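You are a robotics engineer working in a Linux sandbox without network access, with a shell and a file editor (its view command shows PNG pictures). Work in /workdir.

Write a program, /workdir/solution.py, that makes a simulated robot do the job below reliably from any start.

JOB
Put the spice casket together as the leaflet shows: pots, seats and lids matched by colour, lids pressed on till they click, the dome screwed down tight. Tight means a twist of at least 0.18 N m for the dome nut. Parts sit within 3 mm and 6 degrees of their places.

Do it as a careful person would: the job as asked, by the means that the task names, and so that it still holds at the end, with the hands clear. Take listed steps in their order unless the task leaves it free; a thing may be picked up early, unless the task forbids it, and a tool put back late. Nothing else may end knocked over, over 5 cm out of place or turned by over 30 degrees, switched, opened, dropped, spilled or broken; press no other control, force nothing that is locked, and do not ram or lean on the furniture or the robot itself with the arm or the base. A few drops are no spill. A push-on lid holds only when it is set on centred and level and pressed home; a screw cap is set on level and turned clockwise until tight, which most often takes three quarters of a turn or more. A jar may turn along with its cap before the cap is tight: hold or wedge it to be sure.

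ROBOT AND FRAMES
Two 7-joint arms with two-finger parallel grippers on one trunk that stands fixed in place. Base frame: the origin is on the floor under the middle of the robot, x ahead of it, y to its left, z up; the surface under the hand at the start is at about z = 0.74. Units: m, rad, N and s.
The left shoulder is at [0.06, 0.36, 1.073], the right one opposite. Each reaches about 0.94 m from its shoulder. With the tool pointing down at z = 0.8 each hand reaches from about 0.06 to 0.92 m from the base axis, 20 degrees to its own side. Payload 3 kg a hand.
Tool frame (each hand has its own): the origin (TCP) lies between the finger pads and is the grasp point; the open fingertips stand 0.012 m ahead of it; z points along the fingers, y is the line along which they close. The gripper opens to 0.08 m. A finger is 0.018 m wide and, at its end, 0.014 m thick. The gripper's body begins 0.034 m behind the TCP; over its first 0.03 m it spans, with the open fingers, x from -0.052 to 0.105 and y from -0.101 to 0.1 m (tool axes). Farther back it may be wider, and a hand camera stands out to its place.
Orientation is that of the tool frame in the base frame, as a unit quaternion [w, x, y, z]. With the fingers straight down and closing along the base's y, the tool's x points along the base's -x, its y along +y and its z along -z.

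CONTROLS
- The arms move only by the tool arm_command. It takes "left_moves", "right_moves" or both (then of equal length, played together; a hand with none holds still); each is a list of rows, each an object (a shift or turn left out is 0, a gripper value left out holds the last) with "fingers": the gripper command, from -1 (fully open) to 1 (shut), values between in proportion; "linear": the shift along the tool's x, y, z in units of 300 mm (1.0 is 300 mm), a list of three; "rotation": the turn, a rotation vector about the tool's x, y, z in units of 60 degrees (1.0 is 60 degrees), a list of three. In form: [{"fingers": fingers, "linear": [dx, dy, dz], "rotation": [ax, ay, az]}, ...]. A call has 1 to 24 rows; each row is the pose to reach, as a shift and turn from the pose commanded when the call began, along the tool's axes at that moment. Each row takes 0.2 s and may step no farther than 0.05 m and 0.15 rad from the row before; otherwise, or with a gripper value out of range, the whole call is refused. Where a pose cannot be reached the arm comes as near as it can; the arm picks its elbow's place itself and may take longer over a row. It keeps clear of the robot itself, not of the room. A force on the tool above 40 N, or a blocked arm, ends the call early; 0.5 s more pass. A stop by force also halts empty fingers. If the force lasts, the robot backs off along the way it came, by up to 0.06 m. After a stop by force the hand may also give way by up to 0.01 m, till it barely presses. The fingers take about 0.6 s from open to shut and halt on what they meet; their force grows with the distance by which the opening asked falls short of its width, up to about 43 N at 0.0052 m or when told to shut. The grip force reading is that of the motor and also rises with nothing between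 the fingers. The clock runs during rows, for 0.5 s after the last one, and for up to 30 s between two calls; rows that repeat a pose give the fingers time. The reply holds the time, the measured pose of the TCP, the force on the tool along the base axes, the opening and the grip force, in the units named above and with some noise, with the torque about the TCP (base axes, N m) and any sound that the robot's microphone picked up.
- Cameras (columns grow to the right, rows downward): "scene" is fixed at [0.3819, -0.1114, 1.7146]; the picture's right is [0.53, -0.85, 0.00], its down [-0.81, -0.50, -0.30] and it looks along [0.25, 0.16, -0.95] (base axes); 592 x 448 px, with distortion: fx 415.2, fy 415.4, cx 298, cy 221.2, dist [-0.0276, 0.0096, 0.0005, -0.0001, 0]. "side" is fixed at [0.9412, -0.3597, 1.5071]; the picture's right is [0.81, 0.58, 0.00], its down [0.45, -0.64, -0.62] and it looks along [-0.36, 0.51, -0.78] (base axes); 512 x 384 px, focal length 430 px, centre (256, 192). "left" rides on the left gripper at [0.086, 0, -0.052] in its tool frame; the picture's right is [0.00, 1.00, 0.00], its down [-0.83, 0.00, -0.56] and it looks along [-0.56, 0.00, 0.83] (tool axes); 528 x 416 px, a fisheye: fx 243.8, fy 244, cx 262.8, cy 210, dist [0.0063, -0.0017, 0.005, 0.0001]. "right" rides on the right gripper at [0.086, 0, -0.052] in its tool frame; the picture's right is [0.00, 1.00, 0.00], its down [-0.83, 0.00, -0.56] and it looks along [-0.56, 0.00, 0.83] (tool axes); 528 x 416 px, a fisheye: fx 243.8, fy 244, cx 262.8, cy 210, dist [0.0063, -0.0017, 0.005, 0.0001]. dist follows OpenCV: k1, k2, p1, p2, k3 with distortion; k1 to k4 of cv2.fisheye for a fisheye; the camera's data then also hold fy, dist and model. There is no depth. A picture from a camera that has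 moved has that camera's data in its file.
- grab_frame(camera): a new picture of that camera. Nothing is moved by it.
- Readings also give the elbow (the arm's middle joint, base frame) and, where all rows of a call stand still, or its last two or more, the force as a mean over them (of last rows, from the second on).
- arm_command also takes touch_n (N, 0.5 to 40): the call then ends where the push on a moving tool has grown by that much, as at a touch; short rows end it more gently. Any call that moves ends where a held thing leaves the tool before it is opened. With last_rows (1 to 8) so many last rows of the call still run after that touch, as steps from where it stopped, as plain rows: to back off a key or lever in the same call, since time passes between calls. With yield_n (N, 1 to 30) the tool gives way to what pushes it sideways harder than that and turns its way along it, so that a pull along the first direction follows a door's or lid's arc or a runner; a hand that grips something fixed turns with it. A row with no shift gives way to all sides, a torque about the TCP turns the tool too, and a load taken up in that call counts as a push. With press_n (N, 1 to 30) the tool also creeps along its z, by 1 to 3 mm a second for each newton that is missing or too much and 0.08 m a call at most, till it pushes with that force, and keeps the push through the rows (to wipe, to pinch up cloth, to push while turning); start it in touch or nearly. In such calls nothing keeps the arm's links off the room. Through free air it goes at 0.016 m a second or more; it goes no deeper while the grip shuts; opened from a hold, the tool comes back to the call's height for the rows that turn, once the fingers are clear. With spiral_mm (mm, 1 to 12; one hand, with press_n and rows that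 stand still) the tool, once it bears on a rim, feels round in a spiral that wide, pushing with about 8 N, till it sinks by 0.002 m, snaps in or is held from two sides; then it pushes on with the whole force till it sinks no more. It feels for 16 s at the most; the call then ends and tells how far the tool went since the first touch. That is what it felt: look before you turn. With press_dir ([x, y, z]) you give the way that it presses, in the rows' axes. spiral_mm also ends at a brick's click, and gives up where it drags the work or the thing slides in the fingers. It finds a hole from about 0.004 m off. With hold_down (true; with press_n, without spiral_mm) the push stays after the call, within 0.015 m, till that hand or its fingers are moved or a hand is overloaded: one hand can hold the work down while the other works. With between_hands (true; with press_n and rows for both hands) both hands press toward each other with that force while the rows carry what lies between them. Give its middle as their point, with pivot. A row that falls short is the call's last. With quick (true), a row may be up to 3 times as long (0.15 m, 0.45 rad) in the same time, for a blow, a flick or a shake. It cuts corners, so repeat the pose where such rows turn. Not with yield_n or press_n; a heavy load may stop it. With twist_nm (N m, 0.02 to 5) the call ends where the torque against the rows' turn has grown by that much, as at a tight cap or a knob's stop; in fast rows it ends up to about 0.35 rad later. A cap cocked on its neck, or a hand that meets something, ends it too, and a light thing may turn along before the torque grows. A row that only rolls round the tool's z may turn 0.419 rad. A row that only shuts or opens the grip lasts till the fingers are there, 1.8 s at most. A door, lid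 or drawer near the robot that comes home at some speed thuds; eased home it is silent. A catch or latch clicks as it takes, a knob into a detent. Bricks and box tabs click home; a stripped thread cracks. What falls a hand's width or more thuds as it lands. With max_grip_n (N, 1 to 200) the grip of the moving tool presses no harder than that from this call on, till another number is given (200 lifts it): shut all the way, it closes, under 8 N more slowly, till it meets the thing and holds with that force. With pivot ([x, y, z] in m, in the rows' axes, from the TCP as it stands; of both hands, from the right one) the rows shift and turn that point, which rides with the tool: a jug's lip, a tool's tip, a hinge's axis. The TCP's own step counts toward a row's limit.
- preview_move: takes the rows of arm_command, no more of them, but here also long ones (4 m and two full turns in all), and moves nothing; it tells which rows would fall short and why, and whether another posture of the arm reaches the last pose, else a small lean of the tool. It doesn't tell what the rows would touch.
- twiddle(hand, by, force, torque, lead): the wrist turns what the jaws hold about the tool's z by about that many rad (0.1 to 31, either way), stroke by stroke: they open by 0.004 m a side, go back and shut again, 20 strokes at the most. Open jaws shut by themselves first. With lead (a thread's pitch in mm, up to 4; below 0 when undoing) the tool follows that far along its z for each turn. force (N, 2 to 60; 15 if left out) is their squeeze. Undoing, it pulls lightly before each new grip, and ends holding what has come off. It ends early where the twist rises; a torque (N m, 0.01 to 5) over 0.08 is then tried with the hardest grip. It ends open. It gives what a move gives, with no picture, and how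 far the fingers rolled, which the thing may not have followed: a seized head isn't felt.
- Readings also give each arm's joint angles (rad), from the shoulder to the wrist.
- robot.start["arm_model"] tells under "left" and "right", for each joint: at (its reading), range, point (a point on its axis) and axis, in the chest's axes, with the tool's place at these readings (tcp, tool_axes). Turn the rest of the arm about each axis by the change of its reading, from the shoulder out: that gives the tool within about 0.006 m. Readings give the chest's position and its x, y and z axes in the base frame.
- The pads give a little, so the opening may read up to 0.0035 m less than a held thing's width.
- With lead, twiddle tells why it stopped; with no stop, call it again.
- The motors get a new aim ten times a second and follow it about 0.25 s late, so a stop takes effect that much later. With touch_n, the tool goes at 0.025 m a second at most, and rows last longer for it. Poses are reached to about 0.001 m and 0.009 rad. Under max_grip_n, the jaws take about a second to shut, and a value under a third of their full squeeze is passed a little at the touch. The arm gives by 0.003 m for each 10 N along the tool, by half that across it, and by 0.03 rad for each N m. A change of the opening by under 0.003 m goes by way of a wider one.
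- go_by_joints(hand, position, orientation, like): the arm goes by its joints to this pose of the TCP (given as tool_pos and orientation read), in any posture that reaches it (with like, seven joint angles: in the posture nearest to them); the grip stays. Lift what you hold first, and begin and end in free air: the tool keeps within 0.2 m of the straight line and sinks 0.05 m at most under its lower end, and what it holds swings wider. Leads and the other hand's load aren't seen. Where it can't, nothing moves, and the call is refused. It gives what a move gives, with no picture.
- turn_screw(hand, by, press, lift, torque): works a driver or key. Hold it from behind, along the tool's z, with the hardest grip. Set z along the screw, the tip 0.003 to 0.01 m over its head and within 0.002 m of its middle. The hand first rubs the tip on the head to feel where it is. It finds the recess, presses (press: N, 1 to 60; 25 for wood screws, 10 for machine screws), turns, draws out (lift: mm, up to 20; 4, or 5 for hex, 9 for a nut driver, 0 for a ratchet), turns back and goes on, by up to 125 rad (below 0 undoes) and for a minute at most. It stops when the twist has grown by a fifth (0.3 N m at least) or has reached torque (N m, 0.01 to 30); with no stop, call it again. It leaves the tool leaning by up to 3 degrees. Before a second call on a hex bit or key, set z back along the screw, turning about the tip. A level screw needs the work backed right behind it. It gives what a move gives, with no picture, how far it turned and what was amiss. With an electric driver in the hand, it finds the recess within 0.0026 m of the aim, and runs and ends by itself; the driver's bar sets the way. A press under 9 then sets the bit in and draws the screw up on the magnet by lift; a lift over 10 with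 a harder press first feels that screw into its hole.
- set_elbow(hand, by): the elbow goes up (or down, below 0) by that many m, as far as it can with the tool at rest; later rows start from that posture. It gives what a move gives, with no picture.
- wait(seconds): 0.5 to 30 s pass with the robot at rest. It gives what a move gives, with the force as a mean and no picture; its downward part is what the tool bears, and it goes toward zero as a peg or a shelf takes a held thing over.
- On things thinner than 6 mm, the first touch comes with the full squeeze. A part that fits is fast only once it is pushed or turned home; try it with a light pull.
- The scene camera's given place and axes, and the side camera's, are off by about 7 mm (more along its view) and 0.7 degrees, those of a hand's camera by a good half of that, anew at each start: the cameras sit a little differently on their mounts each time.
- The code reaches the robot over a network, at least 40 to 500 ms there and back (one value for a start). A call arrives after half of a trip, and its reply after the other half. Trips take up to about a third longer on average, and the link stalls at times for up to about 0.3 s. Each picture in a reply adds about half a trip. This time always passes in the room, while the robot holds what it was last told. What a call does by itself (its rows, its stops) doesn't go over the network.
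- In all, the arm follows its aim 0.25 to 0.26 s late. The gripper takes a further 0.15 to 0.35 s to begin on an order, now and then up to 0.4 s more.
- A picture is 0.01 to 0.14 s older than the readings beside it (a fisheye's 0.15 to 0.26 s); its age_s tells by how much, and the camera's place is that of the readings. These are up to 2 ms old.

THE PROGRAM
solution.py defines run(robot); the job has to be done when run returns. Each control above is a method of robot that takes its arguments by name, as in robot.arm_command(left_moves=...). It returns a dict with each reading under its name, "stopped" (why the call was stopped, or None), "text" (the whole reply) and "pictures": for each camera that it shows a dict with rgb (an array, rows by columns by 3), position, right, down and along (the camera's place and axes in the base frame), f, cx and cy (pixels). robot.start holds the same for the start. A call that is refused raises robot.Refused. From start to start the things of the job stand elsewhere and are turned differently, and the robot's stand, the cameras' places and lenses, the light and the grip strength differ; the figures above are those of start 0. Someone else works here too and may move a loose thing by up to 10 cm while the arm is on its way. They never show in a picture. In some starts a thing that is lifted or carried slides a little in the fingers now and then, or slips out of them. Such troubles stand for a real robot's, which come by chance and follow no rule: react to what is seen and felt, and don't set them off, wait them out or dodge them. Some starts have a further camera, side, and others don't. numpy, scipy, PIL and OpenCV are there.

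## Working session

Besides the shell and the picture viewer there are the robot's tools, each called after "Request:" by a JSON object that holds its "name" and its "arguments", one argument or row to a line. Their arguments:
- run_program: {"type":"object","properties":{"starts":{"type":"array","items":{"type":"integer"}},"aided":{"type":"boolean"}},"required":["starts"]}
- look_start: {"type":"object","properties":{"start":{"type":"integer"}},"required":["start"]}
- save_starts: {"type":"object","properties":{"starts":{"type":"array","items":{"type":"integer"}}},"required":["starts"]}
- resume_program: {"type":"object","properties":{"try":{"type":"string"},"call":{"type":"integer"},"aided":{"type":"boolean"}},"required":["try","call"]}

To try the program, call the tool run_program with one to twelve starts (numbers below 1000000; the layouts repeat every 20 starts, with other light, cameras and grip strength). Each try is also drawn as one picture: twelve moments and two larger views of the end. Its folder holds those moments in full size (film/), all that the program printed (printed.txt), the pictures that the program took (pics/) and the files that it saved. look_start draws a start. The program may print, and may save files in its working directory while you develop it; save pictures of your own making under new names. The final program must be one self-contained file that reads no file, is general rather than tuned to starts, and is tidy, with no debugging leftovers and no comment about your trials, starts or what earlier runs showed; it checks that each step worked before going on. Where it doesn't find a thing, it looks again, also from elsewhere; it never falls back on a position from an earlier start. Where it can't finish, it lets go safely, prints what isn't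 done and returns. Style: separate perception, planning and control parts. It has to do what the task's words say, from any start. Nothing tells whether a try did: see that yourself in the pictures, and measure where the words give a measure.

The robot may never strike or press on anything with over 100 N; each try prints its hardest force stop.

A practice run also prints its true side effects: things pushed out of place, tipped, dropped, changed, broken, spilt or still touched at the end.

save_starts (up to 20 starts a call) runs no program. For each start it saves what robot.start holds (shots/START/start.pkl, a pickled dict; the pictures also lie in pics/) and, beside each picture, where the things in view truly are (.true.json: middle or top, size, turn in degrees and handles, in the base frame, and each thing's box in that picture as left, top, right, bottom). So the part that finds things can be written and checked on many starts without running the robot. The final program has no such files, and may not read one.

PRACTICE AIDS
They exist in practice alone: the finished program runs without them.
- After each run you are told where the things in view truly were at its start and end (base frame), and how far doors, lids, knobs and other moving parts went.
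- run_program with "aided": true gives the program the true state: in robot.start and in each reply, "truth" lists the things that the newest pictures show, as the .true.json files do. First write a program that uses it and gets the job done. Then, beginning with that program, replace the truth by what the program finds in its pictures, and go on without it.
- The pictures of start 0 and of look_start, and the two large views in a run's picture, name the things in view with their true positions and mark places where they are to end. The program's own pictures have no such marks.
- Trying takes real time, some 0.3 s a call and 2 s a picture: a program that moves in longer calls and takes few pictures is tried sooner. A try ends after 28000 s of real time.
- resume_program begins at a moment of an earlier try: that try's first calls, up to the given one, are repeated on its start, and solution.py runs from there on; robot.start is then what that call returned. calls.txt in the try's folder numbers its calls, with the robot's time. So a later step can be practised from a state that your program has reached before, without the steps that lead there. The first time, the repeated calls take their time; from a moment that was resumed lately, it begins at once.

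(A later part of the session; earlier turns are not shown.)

```bash
cd /workdir; cat src/c_plan.py
```

```text
# ======================================================================================
# Planning
# ======================================================================================

@dataclass(frozen=True)
class Handling:
    """How one kind of part is held and put in. Heights count from its foot or from its place in the casket."""
    tip_levels: tuple       # how far down a standing part the fingertips go: as a rule, and where room is short
    width: float            # the part's width there
    rights_from: float      # the tilt from which it drops back onto its foot
    pitches: tuple = ()     # the angles between hand and part at which it can be put in
    lookout: tuple = ()     # where the dish lies in the tool's frame when the camera sees both it and the part
    entry: float = 0        # the height at which a part that is off centre meets an edge
    bearing: float = 0      # the height at which a centred part first bears
    waist: float = 0        # where a toppled part is held across its whole width
    end_hold: float = 0     # how far from its axis a toppled part is held by its ends


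HANDLING = {"pot": Handling((0.022, 0.028), 0.0437, 0.6, (-0.12, -0.25, 0.25, 0.35), (0.04, 0, 0.16), 0.007, 0, 0.022, 0.018),
            "lid": Handling((0.012, 0.015), 0.0132, 1.0, (0, -0.2, 0.2, 0.35), (0.04, 0, 0.15), 0.007, 0.002, 0.007),
            "nut": Handling((0.004, 0.0137), 0.0275, 0.4, (0,), (0.005, 0, 0.17), 0.011, 0.0078, 0.012, 0.005),
            "dome": Handling((0.075,), 0.0292, 0.3, (0,), (0.125, 0, 0.215), 0.029, 0),
            "dish": Handling((0.076,), 0.0078, 0.1)}
GRASP_PITCHES = (0, 0.12, -0.12, 0.2, -0.2, 0.25, -0.25, 0.35, -0.35, 0.55, -0.55)
MOST_PITCH = (-0.9, 0.5)    # of a hand near the floor: camera up, camera down
YAWS = np.arange(0, 2 * np.pi, np.pi / 24)
LEEWAY = 0.013              # how much wider than a part the fingers open
FLOOR_GAP = 0.04            # how high the hand travels over bare floor: a small part may have been put there
HOVER = 0.055               # how far back from a grasp the hand stops to look
RELAY_COST = 4.0            # of putting a part down on the way and taking it up again
TOUCHING = 20.0             # the cost of a pose in which the hand may brush something


def turning(a, b):
    """The angle between the attitudes of two poses."""
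    return np.arccos(np.clip(((a.axes * b.axes).sum((-1, -2)) - 1) / 2, -1, 1))


def near(a, b):
    return (turning(a, b) < 0.2) & (np.linalg.norm(a.place - b.place, axis=-1) < 0.025)


class Reach:
    """What one arm can get to, from its link lengths and from the poses that it has refused."""
    WRIST_BACK, WRIST_ASIDE, UPPER_ARM, FOREARM, FOREARM_KINK = 0.207, 0.088, 0.327, 0.393, 0.211
    MOST_STRETCH = 0.705

    def __init__(self, side, start):
        model = start["arm_model"][side]
        self.shoulder = start["chest position"] + np.array(model["point"][0]) @ np.array(start["chest axes"])
        self.least_bend, self.roll_range = model["range"][5][0], model["range"][6]
        self.sign = -1 if side == "left" else 1
        self.refused = []

    def posture(self, pose):
        """The distance from shoulder to wrist, the wrist's bend and the last joint's angle from its middle."""
        z = pose.axes[..., 2]
        out = pose.place - self.WRIST_BACK * z - self.shoulder
        aside = unit(out - (out * z).sum(-1, keepdims=True) * z)
        wrist = out - self.WRIST_ASIDE * aside
        stretch = np.linalg.norm(wrist, axis=-1)
        cosine = (stretch ** 2 + self.FOREARM ** 2 - self.UPPER_ARM ** 2) / (2 * stretch * self.FOREARM)
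        forearm = np.arcsin(wrist[..., 2] / stretch) - np.arccos(np.clip(cosine, -1, 1)) - self.FOREARM_KINK
        bend = forearm - np.arctan2(z[..., 2], (z * heading(bearing(wrist))).sum(-1))
        roll = self.sign * np.arctan2((aside * pose.axes[..., 1]).sum(-1), -(aside * pose.axes[..., 0]).sum(-1))
        return stretch, bend, wrap(roll - np.mean(self.roll_range))

    def strain(self, pose):
        """0 for an easy pose, a few for one near the arm's limits, infinite beyond them."""
        stretch, bend, roll = self.posture(pose)
        spare_roll = np.ptp(self.roll_range) / 2 - np.abs(roll)
        possible = (stretch < self.MOST_STRETCH) & (stretch > 0.2) & (bend > self.least_bend) & (spare_roll > -0.15)
        for refused in self.refused:
            possible &= ~near(pose, refused)
        strain = ramp(stretch, 0.66, self.MOST_STRETCH) ** 2 + ramp(bend, 0.25, -0.5) + 3 * ramp(spare_roll, 0.4, -0.15) ** 2
        return np.where(possible, strain, np.inf)

    def within(self, pose):
        """The pose, drawn toward the shoulder until the arm reaches it."""
        while self.posture(pose)[0] > 0.68:
            pose = Pose(pose.place - 0.01 * heading(bearing(pose.place - self.shoulder)), pose.axes)
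        return pose

    def twist(self, start, goal):
        """The turn about the tool's z from start to goal that keeps the last joint within its range."""
        rest = (swing(start.axes[:, 2], goal.axes[:, 2]) @ start.axes).T @ goal.axes
        shortest = np.arctan2(rest[1, 0], rest[0, 0])
        wanted = self.sign * (self.posture(goal)[2] - self.posture(start)[2])
        return shortest + 2 * np.pi * np.round((wanted - shortest) / (2 * np.pi))


def line(start, goal, twist=None, step=0.04, turn_step=0.12):
    """Poses along the straight way from start to goal, the start left out."""
    lean = swing(start.axes[:, 2], goal.axes[:, 2])
    if twist is None:
        twist = rotvec((lean @ start.axes).T @ goal.axes)[2]
    lean, way = rotvec(lean), goal.place - start.place
    count = int(np.ceil(max(np.linalg.norm(way) / step, np.hypot(twist, np.linalg.norm(lean)) / turn_step, 1)))
    return [Pose(start.place + share * way, turn(share * lean) @ start.axes @ turn(share * twist * UP))
            for share in np.arange(1, count + 1) / count]


def box_points(box, step=0.012):
    """A lattice of points that fills a box."""
    sides = [np.linspace(low, high, 2 + int((high - low) / step)) for low, high in zip(*box)]
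    return np.stack(np.meshgrid(*sides), -1).reshape(-1, 3)


def gaps(pose, boxes, points, board):
    """How far each box stays from the nearest of the points (0.02 at most), and from the floor."""
    low, high = boxes[:, 0, :, None].astype(np.float32), boxes[:, 1, :, None].astype(np.float32)
    local = (pose.axes.T @ points.T - (pose.place @ pose.axes)[:, None]).astype(np.float32)
    local = local.compress(((local > low.min(0) - 0.02) & (local < high.max(0) + 0.02)).all(0), axis=1)
    beside = np.maximum(low - local, local - high).max(1).min(1, initial=0.02)
    corners = np.stack([boxes[:, corner, (0, 1, 2)] for corner in np.ndindex(2, 2, 2)]) @ pose.axes.T + pose.place
    return beside, (corners[..., 2] - board.floor(corners)).min()


def risk(beside, above):
    return 2 * np.exp(-beside / 0.003).sum() + TOUCHING * (beside.min() < 0.002) if above > 0.0015 else np.inf


def around(thing, points):
    """Those of the points that a hand at this thing can come near."""
    return points[np.linalg.norm(points - thing.middle, axis=1) < 0.25]


def top_grip(name, pitch, shallow=False):
    """The grip that results from taking a standing part at this pitch."""
    thing = Thing(name)
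    handling = HANDLING[thing.kind]
    thing.span = handling.width
    height = handling.tip_levels[-1 if shallow else 0] + 0.012 * np.cos(pitch) + 0.009 * abs(np.sin(pitch))
    return Pose(UP * height, hand_axes(0.0, pitch)).grip_on(thing)


def waist_grip(name, pitch):
    """The grip across a part's whole width, with the hand at any angle to its axis."""
    thing = Thing(name)
    thing.span = 2 * thing.radius
    return Pose(UP * HANDLING[thing.kind].waist, hand_axes(0.0, pitch)).shifted([0, 0, -0.005]).grip_on(thing)


def end_grips(name):
    """The grips on both ends of a part that lies on its side, good only for taking it elsewhere."""
    thing = Thing(name)
    thing.span = thing.height
    beside = HANDLING[thing.kind].end_hold * np.array([-1.0, 0, 0])
    return [Pose(thing.middle + beside, turn([0, -np.pi / 2, 0]) @ hand_axes(yaw, 0)).grip_on(thing)
            for yaw in (-np.pi / 2, np.pi / 2)]


def pitch_of(grip):
    """The hand's pitch at which the held part is upright."""
    return np.arctan2(-grip.axis[0], 1e-6 - grip.axis[2])


def righting_cost(grip, pitch):
    """The cost of letting the part go with the hand at this pitch, which may leave it tilted or toppled."""
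    tilt = angle_between(hand_axes(0.0, pitch) @ grip.axis, UP)
    return 3 * tilt + RELAY_COST * (tilt > HANDLING[grip.kind].rights_from)


def moved_with(pose, old, new):
    """The pose, carried along by the least motion that takes a thing from old to new."""
    turned = pose.turned(swing(old.axis, new.axis), old.middle)
    return Pose(turned.place + new.middle - old.middle, turned.axes)


def poses_holding(grip, thing, yaws=YAWS):
    """The tool's poses that bring the gripped part to where `thing` is, turned by each of the yaws."""
    axes = thing.axes @ turn(np.multiply.outer(yaws, UP)) @ grip.axes.T
    return Pose(thing.foot - axes @ grip.foot, axes)


def hover_of(pose):
    return pose.shifted([0, 0, -HOVER])


def lookout_of(pose, kind, dish):
    return Pose(dish.foot - pose.axes @ HANDLING[kind].lookout, pose.axes)


@dataclass
class Choice:
    cost: float = np.inf
    side: str = None
    pose: Pose = None
    grip: Thing = None
    direct: bool = False        # whether the part can go into the casket without being put down


class Planner:
    """Chooses arms, grasps, resting places and ways from what the scene holds."""

    def __init__(self, scene, reaches):
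        self.scene, self.reaches = scene, reaches

    def _best(self, poses, stopover, opening, points, extra=0, limit=np.inf):
        """For each arm, the cheapest pose under the limit; it also has to reach the stopover that goes with it."""
        lean = np.arccos(np.clip(-poses.axes[:, 2, 2], -1, 1))
        base = extra + np.where(lean < 1, lean, np.inf)
        boxes, risks, best = np.r_[finger_boxes(opening), BODY_BOXES], {}, {}
        for side, reach in self.reaches.items():
            cost = base + np.maximum(reach.strain(poses), reach.strain(stopover))
            best[side] = Choice(side=side)
            for i in np.argsort(cost):
                if cost[i] >= min(best[side].cost, limit):
                    break
                pose = Pose(poses.place[i], poses.axes[i])
                if i not in risks:
                    risks[i] = risk(*gaps(pose, boxes, points, self.scene.board))
                if cost[i] + risks[i] < best[side].cost:
                    best[side] = Choice(cost[i] + risks[i], side, pose)
        return best

    def placings(self, grip, points=None, extra=0, near=None):
        """For each arm, the best pose for putting a part into the casket with this grip."""
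        home = self.scene.home_of(grip.name)
        poses = poses_holding(grip, home)
        if near:
            extra = extra + 0.3 * np.sqrt(turning(poses, near))
        points = around(home, self.scene.obstacles(without=grip.name) if points is None else points)
        lookouts = lookout_of(poses, grip.kind, self.scene.loose["dish"])
        return self._best(poses, lookouts, grip.span + LEEWAY, points, extra)

    def grasp(self, thing, active_side, spot=None):
        """The best way to take a thing, with an eye to how it then gets into the casket or to the given spot."""
        name, points, handling = thing.name, self.scene.obstacles(without=thing.name), HANDLING[thing.kind]
        pitches = handling.pitches if name in self.scene.due() else ()
        placings = {pitch: self.placings(top_grip(name, pitch), points, abs(pitch)) for pitch in pitches}
        relay = RELAY_COST + min((c.cost for by_side in placings.values() for c in by_side.values()), default=0)
        grips = [(top_grip(name, pitch), placings.get(pitch), 0) for pitch in GRASP_PITCHES]
        grips += [(top_grip(name, pitch, shallow=True), None, 2) for pitch in GRASP_PITCHES]
        if handling.waist and thing.tilt > 0.5:
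            grips += [(waist_grip(name, pitch), None, 0) for pitch in np.arange(-3.1, 3.2, 0.1)]
            grips += [(grip, None, 0) for grip in end_grips(name) if handling.end_hold]
        points, best = around(thing, points), Choice()
        for grip, placing, weakness in grips:
            poses = poses_holding(grip, thing)
            stopover = poses_holding(grip, spot).raised(0.025) if spot else hover_of(poses)
            detour = relay + weakness + righting_cost(grip, np.clip(pitch_of(grip), *MOST_PITCH))
            onward = {side: min(placing[side].cost if placing else np.inf, detour) for side in self.reaches}
            limit = best.cost - min(onward.values())
            for side, take in self._best(poses, stopover, grip.span + LEEWAY, points, limit=limit).items():
                cost = take.cost + onward[side] + 0.3 * (side != active_side)
                if cost < best.cost and take.cost < TOUCHING:
                    best = Choice(cost, side, take.pose, grip, onward[side] < detour)
        return best

    def clearing(self, names, active_side):
        """The grasp on the nearest small part that may be what keeps the hand from one of these."""
        scene = self.scene
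        movable = [thing for thing in scene.loose.values() if thing.radius < 0.03 and thing.name not in names]
        movable += [scene.home_of(pot) for pot, lid in zip(POTS, LIDS) if pot in scene.fitted and lid not in scene.fitted]

        def distance(thing):
            return min(np.linalg.norm(thing.middle - scene.loose[name].middle) for name in names)

        choices = (self.grasp(thing, active_side) for thing in sorted(movable, key=distance) if distance(thing) < 0.085)
        return next((choice for choice in choices if choice.pose), Choice())

    def _floor_spots(self, thing, margin, step):
        """Level spots for the thing on or near the board, and how far each is from everything else."""
        board = self.scene.board
        spots = board.surroundings(0.10, step).reshape(-1, 3)
        depth = board.depth(spots)
        spots = spots[(depth > margin) | (depth < -thing.radius - 0.003)]
        points = self.scene.obstacles(without=thing.name)
        points = points[points[:, 2] > TABLE + BOARD_THICKNESS + 0.001]
        return spots, cKDTree(points[:, :2]).query(spots[:, :2])[0] - thing.radius

    def resting_place(self, side, grip, now):
        """Where this arm can let go of the part it holds, upright if possible and easy to take on to the casket."""
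        spots, room = self._floor_spots(grip, grip.radius + 0.012, 0.01)
        beside_edge = np.minimum(np.abs(self.scene.board.depth(spots)) - grip.radius, 0.03)
        taker = side
        if "dish" in self.scene.loose:
            usual = top_grip(grip.name, HANDLING[grip.kind].pitches[0])
            taker = min(self.placings(usual).values(), key=lambda choice: choice.cost).side
        own, takers = (self.reaches[s].posture(Pose(spots + UP * 0.03, hand_axes(0.0, 0)))[0] for s in (side, taker))
        cost = (4 * ramp(room, 0.09, 0) ** 2 + ramp(beside_edge, 0.03, 0) + 1.5 * np.linalg.norm(spots - now.place, axis=1)
                + ramp(own, 0.66, 0.76) + 8 * ramp(takers, 0.65, 0.72) + np.where(room < 0.012, np.inf, 0))
        pitches = np.clip(pitch_of(grip), *MOST_PITCH) * np.linspace(1, 0.5, 6)
        axes = np.concatenate([hand_axes(YAWS, pitch) for pitch in pitches])
        extra = np.repeat([righting_cost(grip, pitch) for pitch in pitches], len(YAWS))
        underside = axes @ grip.middle * [1, 1, 0] + UP * (axes[:, 2] @ grip.surface(0.005).T).min(1)[:, None]
        points, best = self.scene.obstacles(), Choice()
        for i in np.argsort(cost)[:80:8]:
            poses = Pose(spots[i] - underside, axes)
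            choice = self._best(poses, poses.raised(HOVER), grip.span + LEEWAY, around(grip.at(spots[i]), points),
                                extra + cost[i] + 0.1 * turning(poses, now), best.cost)[side]
            best = min(best, choice, key=lambda c: c.cost)
        return best

    def dish_spot(self):
        """The nearest place where the dish stands level and firm and an arm gets to all of its seats."""
        dish = self.scene.loose["dish"]

        def reached(spot):
            rim = Pose(spot + UP * 0.04 + SEAT_CIRCLE * heading(YAWS), hand_axes(0.0, 0))
            return any(reach.posture(rim)[0].max() < reach.MOST_STRETCH - 0.005 for reach in self.reaches.values())

        firm = dish.tilt < 0.03 and not -dish.radius / 2 < self.scene.board.depth(dish.foot) < 0.030
        if firm and reached(dish.foot) or "dome" in self.scene.fitted:
            return dish
        spots, room = self._floor_spots(dish, 0.038, 0.003)
        spots = spots[room > 0.004]
        spots = spots[np.argsort(np.linalg.norm((spots - dish.foot)[:, :2], axis=1))]
        return next((dish.upright(spot) for spot in spots if reached(spot)), dish)

    def viewpoint(self, side, target, distance, unlike):
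        """A pose from which this arm's camera looks at the target from another side than the poses in `unlike`."""
        axes = np.concatenate([hand_axes(YAWS, pitch) for pitch in (-0.3, 0, 0.3)])
        poses = Pose(target - axes @ (CAMERA_ALONG * distance + CAMERA_PLACE), axes)
        sights = unit([target - pose.shifted(CAMERA_PLACE).place for pose in unlike])
        apart = np.arccos(np.clip(axes @ CAMERA_ALONG @ sights.T, -1, 1)).min(1)
        return self._best(poses, poses, FULL_OPENING, self.scene.obstacles(), 4 * np.abs(apart - 0.7))[side]

    def _skyline(self, points):
        """The height above which a point of the hand passes well clear of everything, at each of these places."""
        def cells(places):
            return tuple(np.moveaxis(np.clip((places[..., :2] + 1.5) / 0.005, 0, 599).astype(int), -1, 0))

        obstacles, tops = self.scene.obstacles(), np.zeros((600, 600))
        np.maximum.at(tops, cells(obstacles), obstacles[:, 2] + 0.012)
        return np.maximum(ndimage.maximum_filter(tops, 7)[cells(points)], self.scene.board.floor(points) + FLOOR_GAP)

    def way(self, side, start, goal, opening, grip=None):
        """The straight way, raised where it has to be. A part is carried slowly and no higher than need be."""
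        step = 0.02 if grip else 0.035
        poses = [start] + line(start, goal, self.reaches[side].twist(start, goal), step)
        hand = np.vstack([box_points(box) for box in (*finger_boxes(opening), *BODY_BOXES)] + ([grip.surface()] if grip else []))
        points = np.array([pose.place + hand @ pose.axes.T for pose in poses])
        heights = np.array([pose.place[2] for pose in poses])
        clear = heights + (self._skyline(points) - points[..., 2]).max(1)
        clear = np.maximum(clear, heights.min() if grip else heights)
        clear = np.minimum(np.maximum.accumulate(clear), np.maximum.accumulate(clear[::-1])[::-1])      # no dips
        rises = ndimage.maximum_filter1d(clear, 3) - heights
        corners = [start] + [pose.raised(rise) for pose, rise in zip(poses, rises)] + [goal]
        return [pose for a, b in zip(corners, corners[1:]) for pose in line(a, b, step=0.04, turn_step=0.13)]


PARK = (0.40, 0.50, 1.08)
OVERVIEWS = [(0.50, 0.15, 1.08, 0.0, -0.3), (0.45, 0.35, 1.12, 0.0, 0.0), (0.45, -0.05, 1.12, 0.0, 0.0)]
SURVEY = [(-0.04, -0.18, 0.20, 1.3, -0.55), (0.01, -0.04, 0.17, 0.75, 0.35), (-0.08, 0.17, 0.18, 0.7, -0.55),
          (-0.18, -0.08, 0.17, 0.35, 0.25), (-0.08, -0.02, 0.17, -0.7, -0.55), (-0.01, 0.20, 0.18, -1.8, 0.3),
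          (-0.02, -0.06, 0.17, -1.9, 0.35), (0.0, 0.02, 0.24, -2.2, -0.5)]
SURVEY_ASIDE = {"left": 0.10, "right": -0.22}


def sided_pose(side, x, y, z, yaw=0.0, pitch=0.0):
    """A pose given for the left hand; the right hand gets its mirror image."""
    mirror = 1 if side == "left" else -1
    return Pose(np.array([x, mirror * y, z]), hand_axes(mirror * yaw, pitch))


def survey_poses(side, reach, board):
    """Poses over this arm's end of the board that look at it from many sides."""
    centre = board.centre + [0, SURVEY_ASIDE[side], 0]
    poses = [sided_pose(side, *row) for row in SURVEY]
    return [reach.within(Pose(centre + pose.place, pose.axes)) for pose in poses]
```

```bash
cd /workdir; sed -n 1,300p src/d_act.py
```

```text
# ======================================================================================
# Control
# ======================================================================================

PATIENCE = 14       # tries in a row that may bring no progress


class Trouble(Exception):
    """A step did not go as planned."""


class OutOfReach(Trouble):
    """The arm cannot take the planned pose; nothing has moved."""


class Stuck(Trouble):
    """No next step was found."""


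class Arm:
    """Moves one arm and reads its senses. All moves start from the measured pose."""

    def __init__(self, robot, readings, side):
        self.robot, self.readings, self.side = robot, readings, side
        self.reach = Reach(side, robot.start)
        self.calibration = None
        self.heard = ""

    def read(self, name):
        return np.array(self.readings[f"{self.side}_{name}"], float)

    @property
    def rise(self):
        return self.calibration.rise if self.calibration else 0.0

    @property
    def pose(self):
        axes = Rotation.from_quat(np.roll(self.read("orientation"), -1)).as_matrix()
        return Pose(self.read("tool_pos") - UP * self.rise, axes)

    def _rows(self, poses, opening=None):
        place, axes = self.pose
        fingers = {} if opening is None else {"fingers": 1 - 2 * opening / FULL_OPENING}
        shifts = (np.array([pose.place for pose in poses]) - place) @ axes / 0.3
        turns = unwound(axes.T @ np.array([pose.axes for pose in poses])) / np.radians(60)
        return {f"{self.side}_moves": [{"linear": shift, "rotation": rotation, **fingers}
                                       for shift, rotation in zip(shifts.tolist(), turns.tolist())]}

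    def _note(self, reply):
        self.readings.update(reply)
        self.heard += reply["text"].partition("heard")[2]
        return reply["stopped"]

    def send(self, poses, opening=None, **options):
        """Run up to 24 rows; gives the reason if they were stopped."""
        return self._note(self.robot.arm_command(**self._rows(poses, opening), **options))

    def can_follow(self, poses):
        chosen = np.unique(np.linspace(0, len(poses) - 1, 24).round().astype(int))
        return "fall short" not in self.robot.preview_move(**self._rows([poses[i] for i in chosen]))["text"]

    def follow(self, poses, opening=None):
        for first in range(0, len(poses), 24):
            part = poses[first:first + 24]
            stopped = self.send(part, opening)
            if stopped:
                raise Trouble(f"the {self.side} arm was stopped: {stopped}")
            if np.linalg.norm(self.pose.place - part[-1].place) > 0.008:
                self.reach.refused.append(poses[-1])
                raise Trouble(f"the {self.side} arm fell short")

    def settle(self, goal, point=(0, 0, 0)):
        """Go straight to the goal and correct until this point of the tool is where it belongs."""
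        for _ in range(3):
            self.follow(line(self.pose, goal, step=0.02) + [goal])
            miss = self.pose.shifted(point).place - goal.shifted(point).place
            if np.hypot(*miss[:2]) < 0.0007 and abs(miss[2]) < 0.0015 and turning(self.pose, goal) < 0.012:
                break

    def feel(self, shift, force, step=0.003):
        """Shift the tool slowly; tells whether it met something that pushed back with this force."""
        pose = self.pose
        step = max(step, np.linalg.norm(shift) / 23.5)
        return bool(self.send(line(pose, Pose(pose.place + shift, pose.axes), step=step), touch_n=force))

    def seek(self, force):
        """Press down and feel round in a small spiral until the held part sinks in."""
        pose = self.pose
        self.send([pose] * 2, press_n=force, press_dir=(-UP @ pose.axes).tolist(), spiral_mm=4)

    def lift(self, height):
        self.follow(line(self.pose, self.pose.raised(height), step=0.02))

    def ease_off(self):
        """Take the arm's spring out of a downward push."""
        push = self.read("force")[2]
        if push > 2:
            self.send([self.pose.raised(0.0004 * (push - 1))])

    def open(self, opening):
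        self.send([self.pose] * 2, opening)

    def shut(self):
        self.send([self.pose] * 2, 0.0, max_grip_n=200)

    def look(self):
        self._note(self.robot.wait(seconds=0.5))
        picture = self.robot.grab_frame(camera=self.side)["pictures"][self.side]
        view = View(picture, self.pose.raised(self.rise), float(self.read("width")))
        return view.develop(self.calibration) if self.calibration else view

    def spare_roll(self, way):
        """How far the last joint lets the tool turn about its z: clockwise from above for way 1, else back."""
        low, high = self.reach.roll_range
        roll = self.read("joint angles")[6]
        return (high - roll if way * self.reach.sign > 0 else roll - low) - 0.3

    def roll(self, angle, step, pivot=None, **options):
        """Turn about the tool's z, by 24 steps at most; gives the reason if the turn was stopped."""
        pose = self.pose
        count = int(np.clip(np.ceil(abs(angle) / step), 1, 24))
        angles = np.sign(angle) * np.minimum(step * np.arange(1, count + 1), abs(angle))
        pivot = pose.place if pivot is None else pivot
        return self.send([pose.turned(turn(a * pose.axes[:, 2]), pivot) for a in angles], **options)

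    def twiddle(self, angle, lead):
        """Turn a nut along its thread, stroke by stroke; gives the angle turned and the reason for a stop."""
        reply = self.robot.twiddle(hand=self.side, by=angle, force=20, torque=0.08, lead=np.sign(angle) * lead)
        return reply["fingers rolled"], self._note(reply)


class Assembler:
    """Does the job step by step, checks each step and tries again where one went wrong."""

    def __init__(self, robot):
        readings = dict(robot.start)
        self.arms = {side: Arm(robot, readings, side) for side in ("left", "right")}
        self.arm = None         # the arm at work; the other one is parked
        self.grip = None        # the part that it holds
        self.taken_at = None    # the pose in which it took that part
        self.dish_spot = None   # where the dish is to stand
        self.clicked = set()    # the lids that were heard to click
        self.scene = self.planner = None
        self.refusal = robot.Refused

    # ------------------------------------------------------------ getting about

    def go(self, goal, opening=None, then=()):
        """Travel to the goal, if the arm can also do the poses that are to follow it."""
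        arm = self.arm
        if self.planner:
            way = self.planner.way(arm.side, arm.pose, goal, max(opening or 0, arm.read("width")), self.grip)
        else:
            way = line(arm.pose, goal, arm.reach.twist(arm.pose, goal))
        if not arm.can_follow(way + list(then)):
            arm.reach.refused += [goal, *then]
            raise OutOfReach(f"the {arm.side} arm cannot get there")
        arm.follow(way, opening)

    def visit(self, goal, opening=FULL_OPENING):
        """Take the empty hand to the goal; tells whether it is within reach."""
        try:
            self.go(goal, opening)
        except OutOfReach:
            return False
        return True

    def park(self):
        if self.arm:
            if not any(self.visit(sided_pose(self.arm.side, *PARK, yaw)) for yaw in (0, 1.5, -1.5)):
                raise Trouble(f"the {self.arm.side} arm finds no way back")
            self.arm = None

    def use(self, side):
        if self.arm is not self.arms[side]:
            self.park()
            self.arm = self.arms[side]

    # ------------------------------------------------------------ looking

    def views_from(self, poses):
        return (self.arm.look() for pose in poses if self.visit(pose))

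    def survey(self):
        """Find the board, calibrate both hand cameras and find everything on the table."""
        self.use("right")
        self.use("left")
        board, overviews = None, []
        for view in self.views_from(sided_pose("left", *row) for row in OVERVIEWS):
            overviews.append(view.develop(Calibration(np.zeros(6), 0.0, board_colour([view]))))
            board = find_board(overviews)
            if board:
                break
        else:
            raise Trouble("the work board is not to be seen")
        views = []
        for side, earlier in (("left", overviews), ("right", [])):
            self.use(side)
            own = earlier + list(self.views_from(survey_poses(side, self.arm.reach, board)))
            self.arm.calibration = calibrate(own)
            views += [view.develop(self.arm.calibration) for view in own]
        self.scene = Scene(find_board(views) or board)
        self.scene.observe(views)
        self.scene.clutter = find_clutter(views, self.scene.others(None), self.scene.board)
        self.planner = Planner(self.scene, {side: arm.reach for side, arm in self.arms.items()})

    def round_dish(self):
        """Poses from which the arm at work sees the dish from three more sides."""
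        seen_from = [self.arm.pose]
        while len(seen_from) < 4 and "dish" in self.scene.loose:
            pose = self.planner.viewpoint(self.arm.side, self.scene.loose["dish"].point(UP * 0.04), 0.2, seen_from).pose
            if not pose:
                return
            seen_from.append(pose)
            yield pose

    def look_for(self, names):
        """Look round, with one hand and then the other, until the places of these things are known."""
        first = self.arm.side if self.arm else "left"
        for side in sorted(self.arms, key=lambda side: side != first):
            if not set(names) & set(self.scene.missing()):
                return
            self.use(side)
            views = []
            for view in self.views_from(chain(self.round_dish(), survey_poses(side, self.arm.reach, self.scene.board))):
                views.append(view)
                if len(views) % 2 == 1 and len(views) > 1:
                    self.scene.observe(views)
                    if not set(names) & set(self.scene.missing()):
                        return
        raise Stuck("not found: " + ", ".join(set(names) & set(self.scene.missing())))

    def look_while_holding(self, closely=None):
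        """Check the grip and the table in one picture."""
        view = self.arm.look()
        self.check_hold()
        self.grip = self.scene.regard_grip(view, self.grip)
        self.scene.observe([view], closely)
        return view

    # ------------------------------------------------------------ taking and putting down

    def holds(self, grip):
        return abs(self.arm.read("width") - grip.span) < 0.003

    def check_hold(self):
        if not self.holds(self.grip):
            raise Trouble(f"the {self.grip.name} has slipped from the fingers")

    def take(self, choice):
        """Look at the part from close by and take it; tells whether it was still where it was expected."""
        name, scene, hover = choice.grip.name, self.scene, hover_of(choice.pose)
        expected = scene.loose[name]
        self.use(choice.side)
        arm = self.arm
        standing = expected.tilt < 0.03 and not scene.over_dish(expected) and expected.kind != "nut"
        aside = None if standing else self.planner.viewpoint(arm.side, expected.middle, 0.17, [hover]).pose
        views = list(self.views_from([aside] if aside else []))
        self.go(hover, choice.grip.span + LEEWAY, then=[choice.pose])
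        scene.observe(views + [arm.look()], closely=name)
        thing = scene.loose.get(name)
        if not thing or np.linalg.norm(thing.middle - expected.middle) > 0.006 or angle_between(thing.axis, expected.axis) > 0.2:
            return False

        goal = moved_with(choice.pose, expected, thing)
        arm.settle(goal.shifted([0, 0, -0.028]))
        if arm.feel(goal.place - arm.pose.place, 5, step=0.005):
            raise Trouble(f"the hand met something beside the {name}")
        arm.shut()
        if not self.holds(choice.grip):
            raise Trouble(f"the fingers did not close on the {name}")
        offset = arm.pose.grip_on(scene.loose.pop(name)).foot - choice.grip.foot
        self.grip = choice.grip.at(choice.grip.foot + offset * [1, 0, 1])     # the fingers have centred it
        scene.held, self.taken_at = arm.pose.carrying(self.grip), arm.pose
        return True

    def let_go(self):
        """Open the fingers and rise from the part; gives the part as it was left."""
        self.arm.ease_off()
        thing = self.arm.pose.carrying(self.grip)
        self.grip = self.scene.held = None
        self.arm.open(thing.span + LEEWAY)
        self.arm.lift(0.03)
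        return thing

    def put_down(self, goal):
        """Lower the held part onto the board or the table, let go and see how it has come to rest."""
        arm, planned = self.arm, goal.carrying(self.grip)
        self.go(goal.raised(0.025), then=[goal])
        self.look_while_holding()
        goal = moved_with(goal, goal.carrying(self.grip), planned)
        arm.settle(goal.raised(0.012))
        touched = arm.feel(-UP * 0.026, 4)
        self.check_hold()
        if not touched:
            arm.lift(0.02)
            raise Trouble(f"the {planned.name} did not come to stand")
        left = self.let_go()
```

```bash
cd /workdir; sed -n 300,540p src/d_act.py; cat dev/tail.py
```

```text
        left = self.let_go()
        if left.tilt < 0.2:
            self.scene.loose[left.name] = left
        arm.lift(HOVER - 0.03)
        self.scene.observe([arm.look()], closely=left.name)

    def set_aside(self):
        """Put the held part down where it is best dealt with next, or else back where it was."""
        self.pull_free()
        if self.grip.kind == "dish":
            goal = poses_holding(self.grip, self.dish_spot, [0.0]).each()[0]
        else:
            goal = self.planner.resting_place(self.arm.side, self.grip, self.arm.pose).pose
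        self.put_down(goal if goal and np.isfinite(self.arm.reach.strain(goal)) else self.taken_at)

    # ------------------------------------------------------------ putting a part in

    def line_up(self):
        """Bring the held part over the casket and look at both; gives the pose that puts it in, and its place."""
        name, scene, arm, view = self.grip.name, self.scene, self.arm, None
        for _ in range(8):
            if "dish" not in scene.loose or self.planner.dish_spot() is not scene.loose["dish"]:
                raise Trouble("the dish is no longer where it was")
            choice = self.planner.placings(self.grip, near=arm.pose)[arm.side]
            if choice.cost > TOUCHING or view and scene.held.support < 0.6 * FOUND:
                raise Trouble(f"the {name} cannot be put in with this grip")
            lookout = lookout_of(choice.pose, self.grip.kind, scene.loose["dish"])
            if view and near(lookout, arm.pose):
                home = scene.home_of(name)
                pot = f"{self.grip.colour} pot"
                shift = scene.regard_fitted(pot, [view]).foot - scene.home_of(pot).foot if home.kind == "lid" else 0
                return Pose(choice.pose.place + shift, choice.pose.axes), home.at(home.foot + shift)
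            try:
                self.go(lookout, then=[choice.pose.raised(0.1), choice.pose])
                view = self.look_while_holding(closely="dish")
            except OutOfReach:
                continue
        raise Trouble(f"no way was found to put the {name} in")

    def height_over(self, home):
        self.check_hold()
        return (self.arm.pose.carrying(self.grip).foot - home.foot)[2]

    def lower_in(self, goal, home):
        """Lower the held part until it bears; tells whether it went in rather than onto an edge."""
        arm, handling = self.arm, HANDLING[self.grip.kind]
        drop = handling.entry - handling.bearing
        highest = handling.bearing + min(drop / 2, 0.004)
        self.go(goal.raised(handling.entry + 0.02))
        arm.settle(goal.raised(handling.entry + 0.004), self.grip.foot)
        arm.feel(-UP * (drop + 0.012), 4)
        if self.height_over(home) > highest - 0.001:
            arm.feel(-UP * (drop + 0.006), 7)
        if self.height_over(home) > highest - 0.001:
            arm.seek(8)
            arm.ease_off()
        return handling.bearing - 0.004 < self.height_over(home) < highest

    def press_home(self):
        """Press the lid until it clicks."""
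        for force in (0, 12, 16, 20):
            if force and self.grip.name not in self.clicked:
                self.arm.feel(-UP * 0.014, force, step=0.0015)
            if "snap" in self.arm.heard:
                self.clicked.add(self.grip.name)
        return self.grip.name in self.clicked

    def regrip_nut(self, axis):
        """Open the fingers, wind the wrist back and stand the hand squarely over the nut again."""
        arm, level = self.arm, self.arm.pose.place[2]
        arm.open(self.grip.span + LEEWAY)
        if arm.spare_roll(1) < 1.5:
            arm.roll(-2, 0.38)
        arm.settle(Pose(np.r_[axis[:2], level], swing(arm.pose.axes[:, 2], -UP) @ arm.pose.axes))
        arm.shut()
        self.grip = self.grip.at(self.grip.foot * [0, 0, 1], np.diag([1.0, -1.0, -1.0]))

    def run_nut(self, way):
        """Turn the nut down (way 1) until the twist rises, or up (way -1) until it is off; then hold it again."""
        turned = 0
        while turned < 1.5 * THREAD_ANGLE:
            angle, stopped = self.arm.twiddle(31 * way, THREAD_PITCH * 1000)
            turned += max(abs(angle), 3)
            if stopped:
                break
        self.regrip_nut(self.arm.pose.place)
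        self.check_hold()

    def screw_tight(self, home):
        """Start the nut, run it down the thread, and tighten it while pressing the casket to the table."""
        arm = self.arm
        axis = arm.pose.carrying(self.grip).foot
        arm.roll(np.clip(arm.spare_roll(1), 0.1, 2.4), 0.12, axis, twist_nm=0.14, press_n=4)
        self.check_hold()
        arm.ease_off()
        self.regrip_nut(arm.pose.carrying(self.grip).foot)
        self.run_nut(1)
        if self.height_over(home) > 0.004:
            self.run_nut(-1)
            return False
        for twist in (0.30, 0.28, 0.26, 0.24, 0.22):
            stopped = arm.roll(0.9, 0.04, twist_nm=twist, press_n=10)
            if stopped and "asked" in stopped:
                return True
            arm.ease_off()
            self.regrip_nut(arm.pose.place)
        return False

    def fasten(self, home):
        """Make a part that sits in its place fast, if it is one that clicks or screws on."""
        if self.grip.kind == "lid":
            return self.press_home()
        return self.grip.kind != "nut" or self.screw_tight(home)

    def confirm(self, name, placing):
        """See that the part just let go, and the others of its step, sit in their places."""
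        scene, kind = self.scene, Thing(name).kind
        scene.fitted.append(name)
        doubtful = [part for part in scene.fitted if Thing(part).kind == kind]
        self.visit(lookout_of(placing, "pot", scene.loose["dish"]).raised(0.04 * (kind in ("dome", "nut"))), None)
        for view in chain([self.arm.look()], self.views_from(self.round_dish())):
            scene.observe([view], closely="dish")
            doubtful = [part for part in doubtful if "dish" not in scene.loose or not scene.in_place(part, [view])]
            if not doubtful:
                return print(f"{name}: in place")
        scene.fitted = [part for part in scene.fitted if part not in doubtful]
        raise Trouble("not in its place: " + ", ".join(doubtful))

    def put_in(self):
        """Put the held part into its place in the casket, unless it sits there already, and make it fast."""
        name, arm, scene = self.grip.name, self.arm, self.scene
        arm.heard = ""
        done = scene.at_home(scene.held) and self.fasten(scene.home_of(name))
        for _ in range(4):
            if not done:
                self.pull_free()
                goal, home = self.line_up()
                arm.heard = ""
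                done = (self.lower_in(goal, home) or "snap" in arm.heard) and self.fasten(home)
        if not done:
            raise Trouble(f"the {name} does not go in")
        placing = arm.pose
        self.let_go()
        self.confirm(name, placing)

    def pull_free(self):
        """Lift the held part off the casket with a light pull; a part that holds fast is let go."""
        if self.scene.over_dish(self.arm.pose.carrying(self.grip)):
            if self.arm.feel(UP * (HANDLING[self.grip.kind].entry + 0.01), 7):
                self.check_hold()
                raise Trouble(f"the {self.let_go().name} does not come free")

    # ------------------------------------------------------------ the whole job

    def advance(self):
        """Deal with one part: first with any that lies in the dish, then with the dish, then with one that is due."""
        scene, planner = self.scene, self.planner
        self.look_for(["dish", *scene.due()])
        self.dish_spot = planner.dish_spot()
        names = [name for name, thing in scene.loose.items() if scene.over_dish(thing)]
        spot = None if names or self.dish_spot is scene.loose["dish"] else self.dish_spot
        names = names or (["dish"] if spot else scene.due())
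        side = self.arm.side if self.arm else None
        choice = min((planner.grasp(scene.loose[name], side, spot) for name in names), key=lambda choice: choice.cost)
        if choice.pose:
            if self.take(choice):
                self.put_in() if choice.direct or scene.at_home(scene.held) else self.set_aside()
            return
        choice = planner.clearing(names, side)
        if not choice.pose:
            raise Stuck("out of reach: " + ", ".join(names))
        if choice.grip.name in scene.fitted:
            scene.unfit(choice.grip.name)
        if self.take(choice):
            self.set_aside()

    def recover(self):
        """Get the hand empty and clear after a step that went wrong."""
        if self.grip and self.holds(self.grip):
            self.set_aside()
        elif self.arm:
            self.grip = self.scene.held = None
            if self.arm.pose.place[2] < TABLE + 0.16:
                self.arm.open(min(self.arm.read("width") + LEEWAY, FULL_OPENING))
                self.arm.lift(0.05)
            self.scene.observe([self.arm.look()])

    def assemble(self):
        """Go on until all parts are in, or until too many tries in a row have brought no progress."""
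        troubled, progress, patience = False, 0, PATIENCE
        while self.scene.due() and patience > 0:
            try:
                if troubled:
                    self.recover()
                    troubled = False
                self.advance()
            except OutOfReach:
                troubled = bool(self.grip)
                patience += 0.5
            except Stuck as trouble:
                print(f"stuck: {trouble}")
                patience -= PATIENCE / 2.5
                for arm in self.arms.values():
                    arm.reach.refused.clear()
            except (Trouble, self.refusal) as trouble:
                print(f"trouble: {trouble}")
                troubled = True
            patience -= 1
            if len(self.scene.fitted) > progress:
                progress, patience = len(self.scene.fitted), PATIENCE

    def empty_hand(self):
        """Put down what is still held: on a free spot if that works, else on whatever lies below."""
        if self.grip and self.holds(self.grip):
            self.attempt(self.set_aside)
        if self.grip and self.holds(self.grip):
            any(self.arm.feel(-UP * 0.06, 4) for _ in range(5))
            self.let_go()
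        self.grip = None

    def attempt(self, step):
        try:
            step()
        except (Trouble, self.refusal) as trouble:
            print(f"trouble: {trouble}")

    def run(self):
        self.attempt(self.survey)
        if self.planner:
            self.assemble()
        self.attempt(self.empty_hand)
        self.attempt(self.park)
        undone = [name for step in STEPS for name in step if not self.scene or name not in self.scene.fitted]
        print("not done: " + ", ".join(undone) if undone else "the casket is assembled")


def run(robot):
    Assembler(robot).run()


# ---- development harness (not part of the final program)
import pickle, time, traceback
np.set_printoptions(suppress=True, linewidth=250, precision=1)
_LOG = open('log.txt', 'w'); _VIEWS = []; _TRUTH = {}; _CLOCK = [0]; _T0 = time.process_time()
_N = {'casket dish': 'dish', 'engraved dome': 'dome', 'dome nut': 'nut'}
for _c in COLOURS: _N[_c + ' spice pot'] = _c + ' pot'; _N[_c + ' pot lid'] = _c + ' lid'
def _log(*a): _LOG.write(f'{_CLOCK[0]:6.1f} ' + ' '.join(str(x) for x in a) + '\n'); _LOG.flush()
_print = print
def print(*a):
    _log('PRINT', *a)
    if 'in place' not in str(a[0]): _print(round(_CLOCK[0]), *a)
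class _Spy:
    def __init__(s, r): s.r = r; s.start = r.start; s.Refused = r.Refused; s.n = 0; s.last = r.start
    def __getattr__(s, name):
        def call(**k):
            r = getattr(s.r, name)(**k); s.n += 1; _CLOCK[0] = r.get('clock', _CLOCK[0])
            for t in r.get('truth') or []:
                if t['name'] in _N: _TRUTH[_N[t['name']]] = dict(t, when=s.n)
            if 'clock' in r and 'left_tool_pos' in r: s.last = r
            side = 'left' if 'left_moves' in k else 'right'
            extra = ' / '.join(l for l in r['text'].split('\n') if not l.startswith(('clock', 'left_', 'right_', 'chest', 'left joints', 'right joints', 'stops so far', 'stopped in')))
            if name == 'arm_command':
                if r['stopped']: extra += ' STOP ' + r['stopped'].split('): ')[-1][:60]
                rows = k[side + '_moves']
                _log(f'  #{s.n} {side[0]} {len(rows)}r', np.array(rows[-1]['linear']) * 300, (np.array(rows[-1]['rotation']) * 60).round().astype(int), {a: round(float(b), 2) for a, b in k.items() if 'moves' not in a and a != 'press_dir'} or '', '->', np.array(r[side + '_tool_pos']) * 1000, 'F', r[side + '_force'], 'Tz', r[side + '_ft_torque'][2], 'w', round(r[side + '_width'] * 1000, 1), r[side + '_grasp_force'], 'q', np.array(r[side + '_joint angles'])[[2, 4, 5, 6]], extra)
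            elif name == 'grab_frame':
                _VIEWS.append(dict(cam=k['camera'], tag='cal' if _JOB[0].planner is None else 'work', n=s.n, pic=r['pictures'][k['camera']], truth=r.get('truth'), read={a: b for a, b in s.last.items() if a not in ('truth', 'pictures', 'text')}))
                _log(f'  #{s.n} picture {len(_VIEWS) - 1}')
            elif name == 'twiddle': _log(f'  #{s.n} twiddle', k, np.array(r[k['hand'] + '_tool_pos']) * 1000, extra[:300])
            elif 'would fall short' in extra or 'heard' in extra: _log(f'  #{s.n}', name, extra[:300])
            if _CLOCK[0] > _MAXCLOCK or len(_VIEWS) > _MAXPICS: raise KeyboardInterrupt
            return r
        return call
def _desc(t):
    s = f'{t.name} {t.middle * 1000} tilt {np.degrees(t.tilt):.1f} sup {t.support:.2f}'
    if t.name in _TRUTH: T = _TRUTH[t.name]; s += f" | err {(t.middle - T['centre']) * 1000} true tilt {T['tilt']} (#{T['when']})"
    return s
def _wrap(cls, name, after=None, before=None):
    old = getattr(cls, name)
    def new(self, *a, **k):
        state = before(self, *a, **k) if before else None
        r = old(self, *a, **k)
        if after: after(self, r, state, *a, **k)
        return r
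    setattr(cls, name, new)
def _observed(s, r, old, views, closely=None):
    for n, t in s.loose.items():
        if old.get(n) is not t: _log('SEE', _desc(t))
    if s.missing(): _log('MISSING', s.missing())
_wrap(Scene, 'observe', _observed, lambda s, *a, **k: dict(s.loose))
_wrap(Scene, 'regard_grip', lambda s, r, st, v, g: _log('GRIP', _desc(s.held), 'moved', (r.middle - g.middle) * 1000, np.degrees(rotvec(r.axes @ g.axes.T)), 'foot', r.foot * 1000, 'pitch', round(np.degrees(np.arctan2(r.axis[0], -r.axis[2])), 1)))
_wrap(Scene, 'regard_fitted', lambda s, r, st, n, v: _log('FITTED', _desc(r), 'off home', (r.foot - s.home_of(n).foot) * 1000))
_wrap(Assembler, 'take', None, lambda s, c: _log('TAKE', c.grip.name, c.side, f'cost {c.cost:.1f} direct {c.direct} pitch {pitch_of(c.grip):.2f} z', c.pose.axes[:, 2] * 10, f'cpu {time.process_time() - _T0:.0f}'))
_wrap(Assembler, 'height_over', lambda s, r, st, h: _log(f'HEIGHT {r * 1000:.1f}'))
_wrap(Assembler, 'set_aside', None, lambda s: _log('ASIDE'))
_JOB = [None]; _RNG = [None]
#OPTS
_follow = Arm.follow; _DROPPED = {}
def _follow_dropping(self, poses, opening=None):
    job = _JOB[0]; g = job.grip
    if g and len(poses) >= 5 and _DROPPED.get(g.name, 0) < 1 and _RNG[0].random() < _DROP.get(g.kind, 0):
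        _DROPPED[g.name] = _DROPPED.get(g.name, 0) + 1
        k = _RNG[0].integers(max(int(len(poses) * _DROPFROM) - 2, 0), len(poses) - 1)
        if k > 16: _follow(self, poses[:k - 8]); poses = poses[k - 8:]; k = 8
        rows = self._rows((poses + [poses[-1]] * 3)[:k + 4])
        for r in rows[self.side + '_moves'][k:]: r['fingers'] = 1 - 2 * (g.span + 0.02) / 0.08
        self._note(self.robot.arm_command(**rows)); _log('DROP', g.name)
        raise Trouble('dropped on purpose ' + g.name)
    return _follow(self, poses, opening)
Arm.follow = _follow_dropping
_lower = Assembler.lower_in
def _lower_off(self, goal, home):
    off = _OFFSET * heading(_RNG[0].random() * 7); _log('LOWER', self.grip.name, 'offset', off * 1000)
    return _lower(self, Pose(goal.place + off, goal.axes), home)
Assembler.lower_in = _lower_off
def run(robot):
    _RNG[0] = np.random.default_rng(int(np.asarray(robot.start['pictures']['left']['rgb']).sum()))
    _JOB[0] = job = Assembler(_Spy(robot))
    try: job.run()
    except (Exception, KeyboardInterrupt): _log(traceback.format_exc()); _print(traceback.format_exc()[-700:])
    _print('fitted', len(job.scene.fitted) if job.scene else None, 'clock', _CLOCK[0], 'cpu', round(time.process_time() - _T0))
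    pickle.dump(_VIEWS, open('log.pkl', 'wb'))
    pickle.dump({s: a.calibration and vars(a.calibration) for s, a in job.arms.items()}, open('cal.pkl', 'wb'))
```

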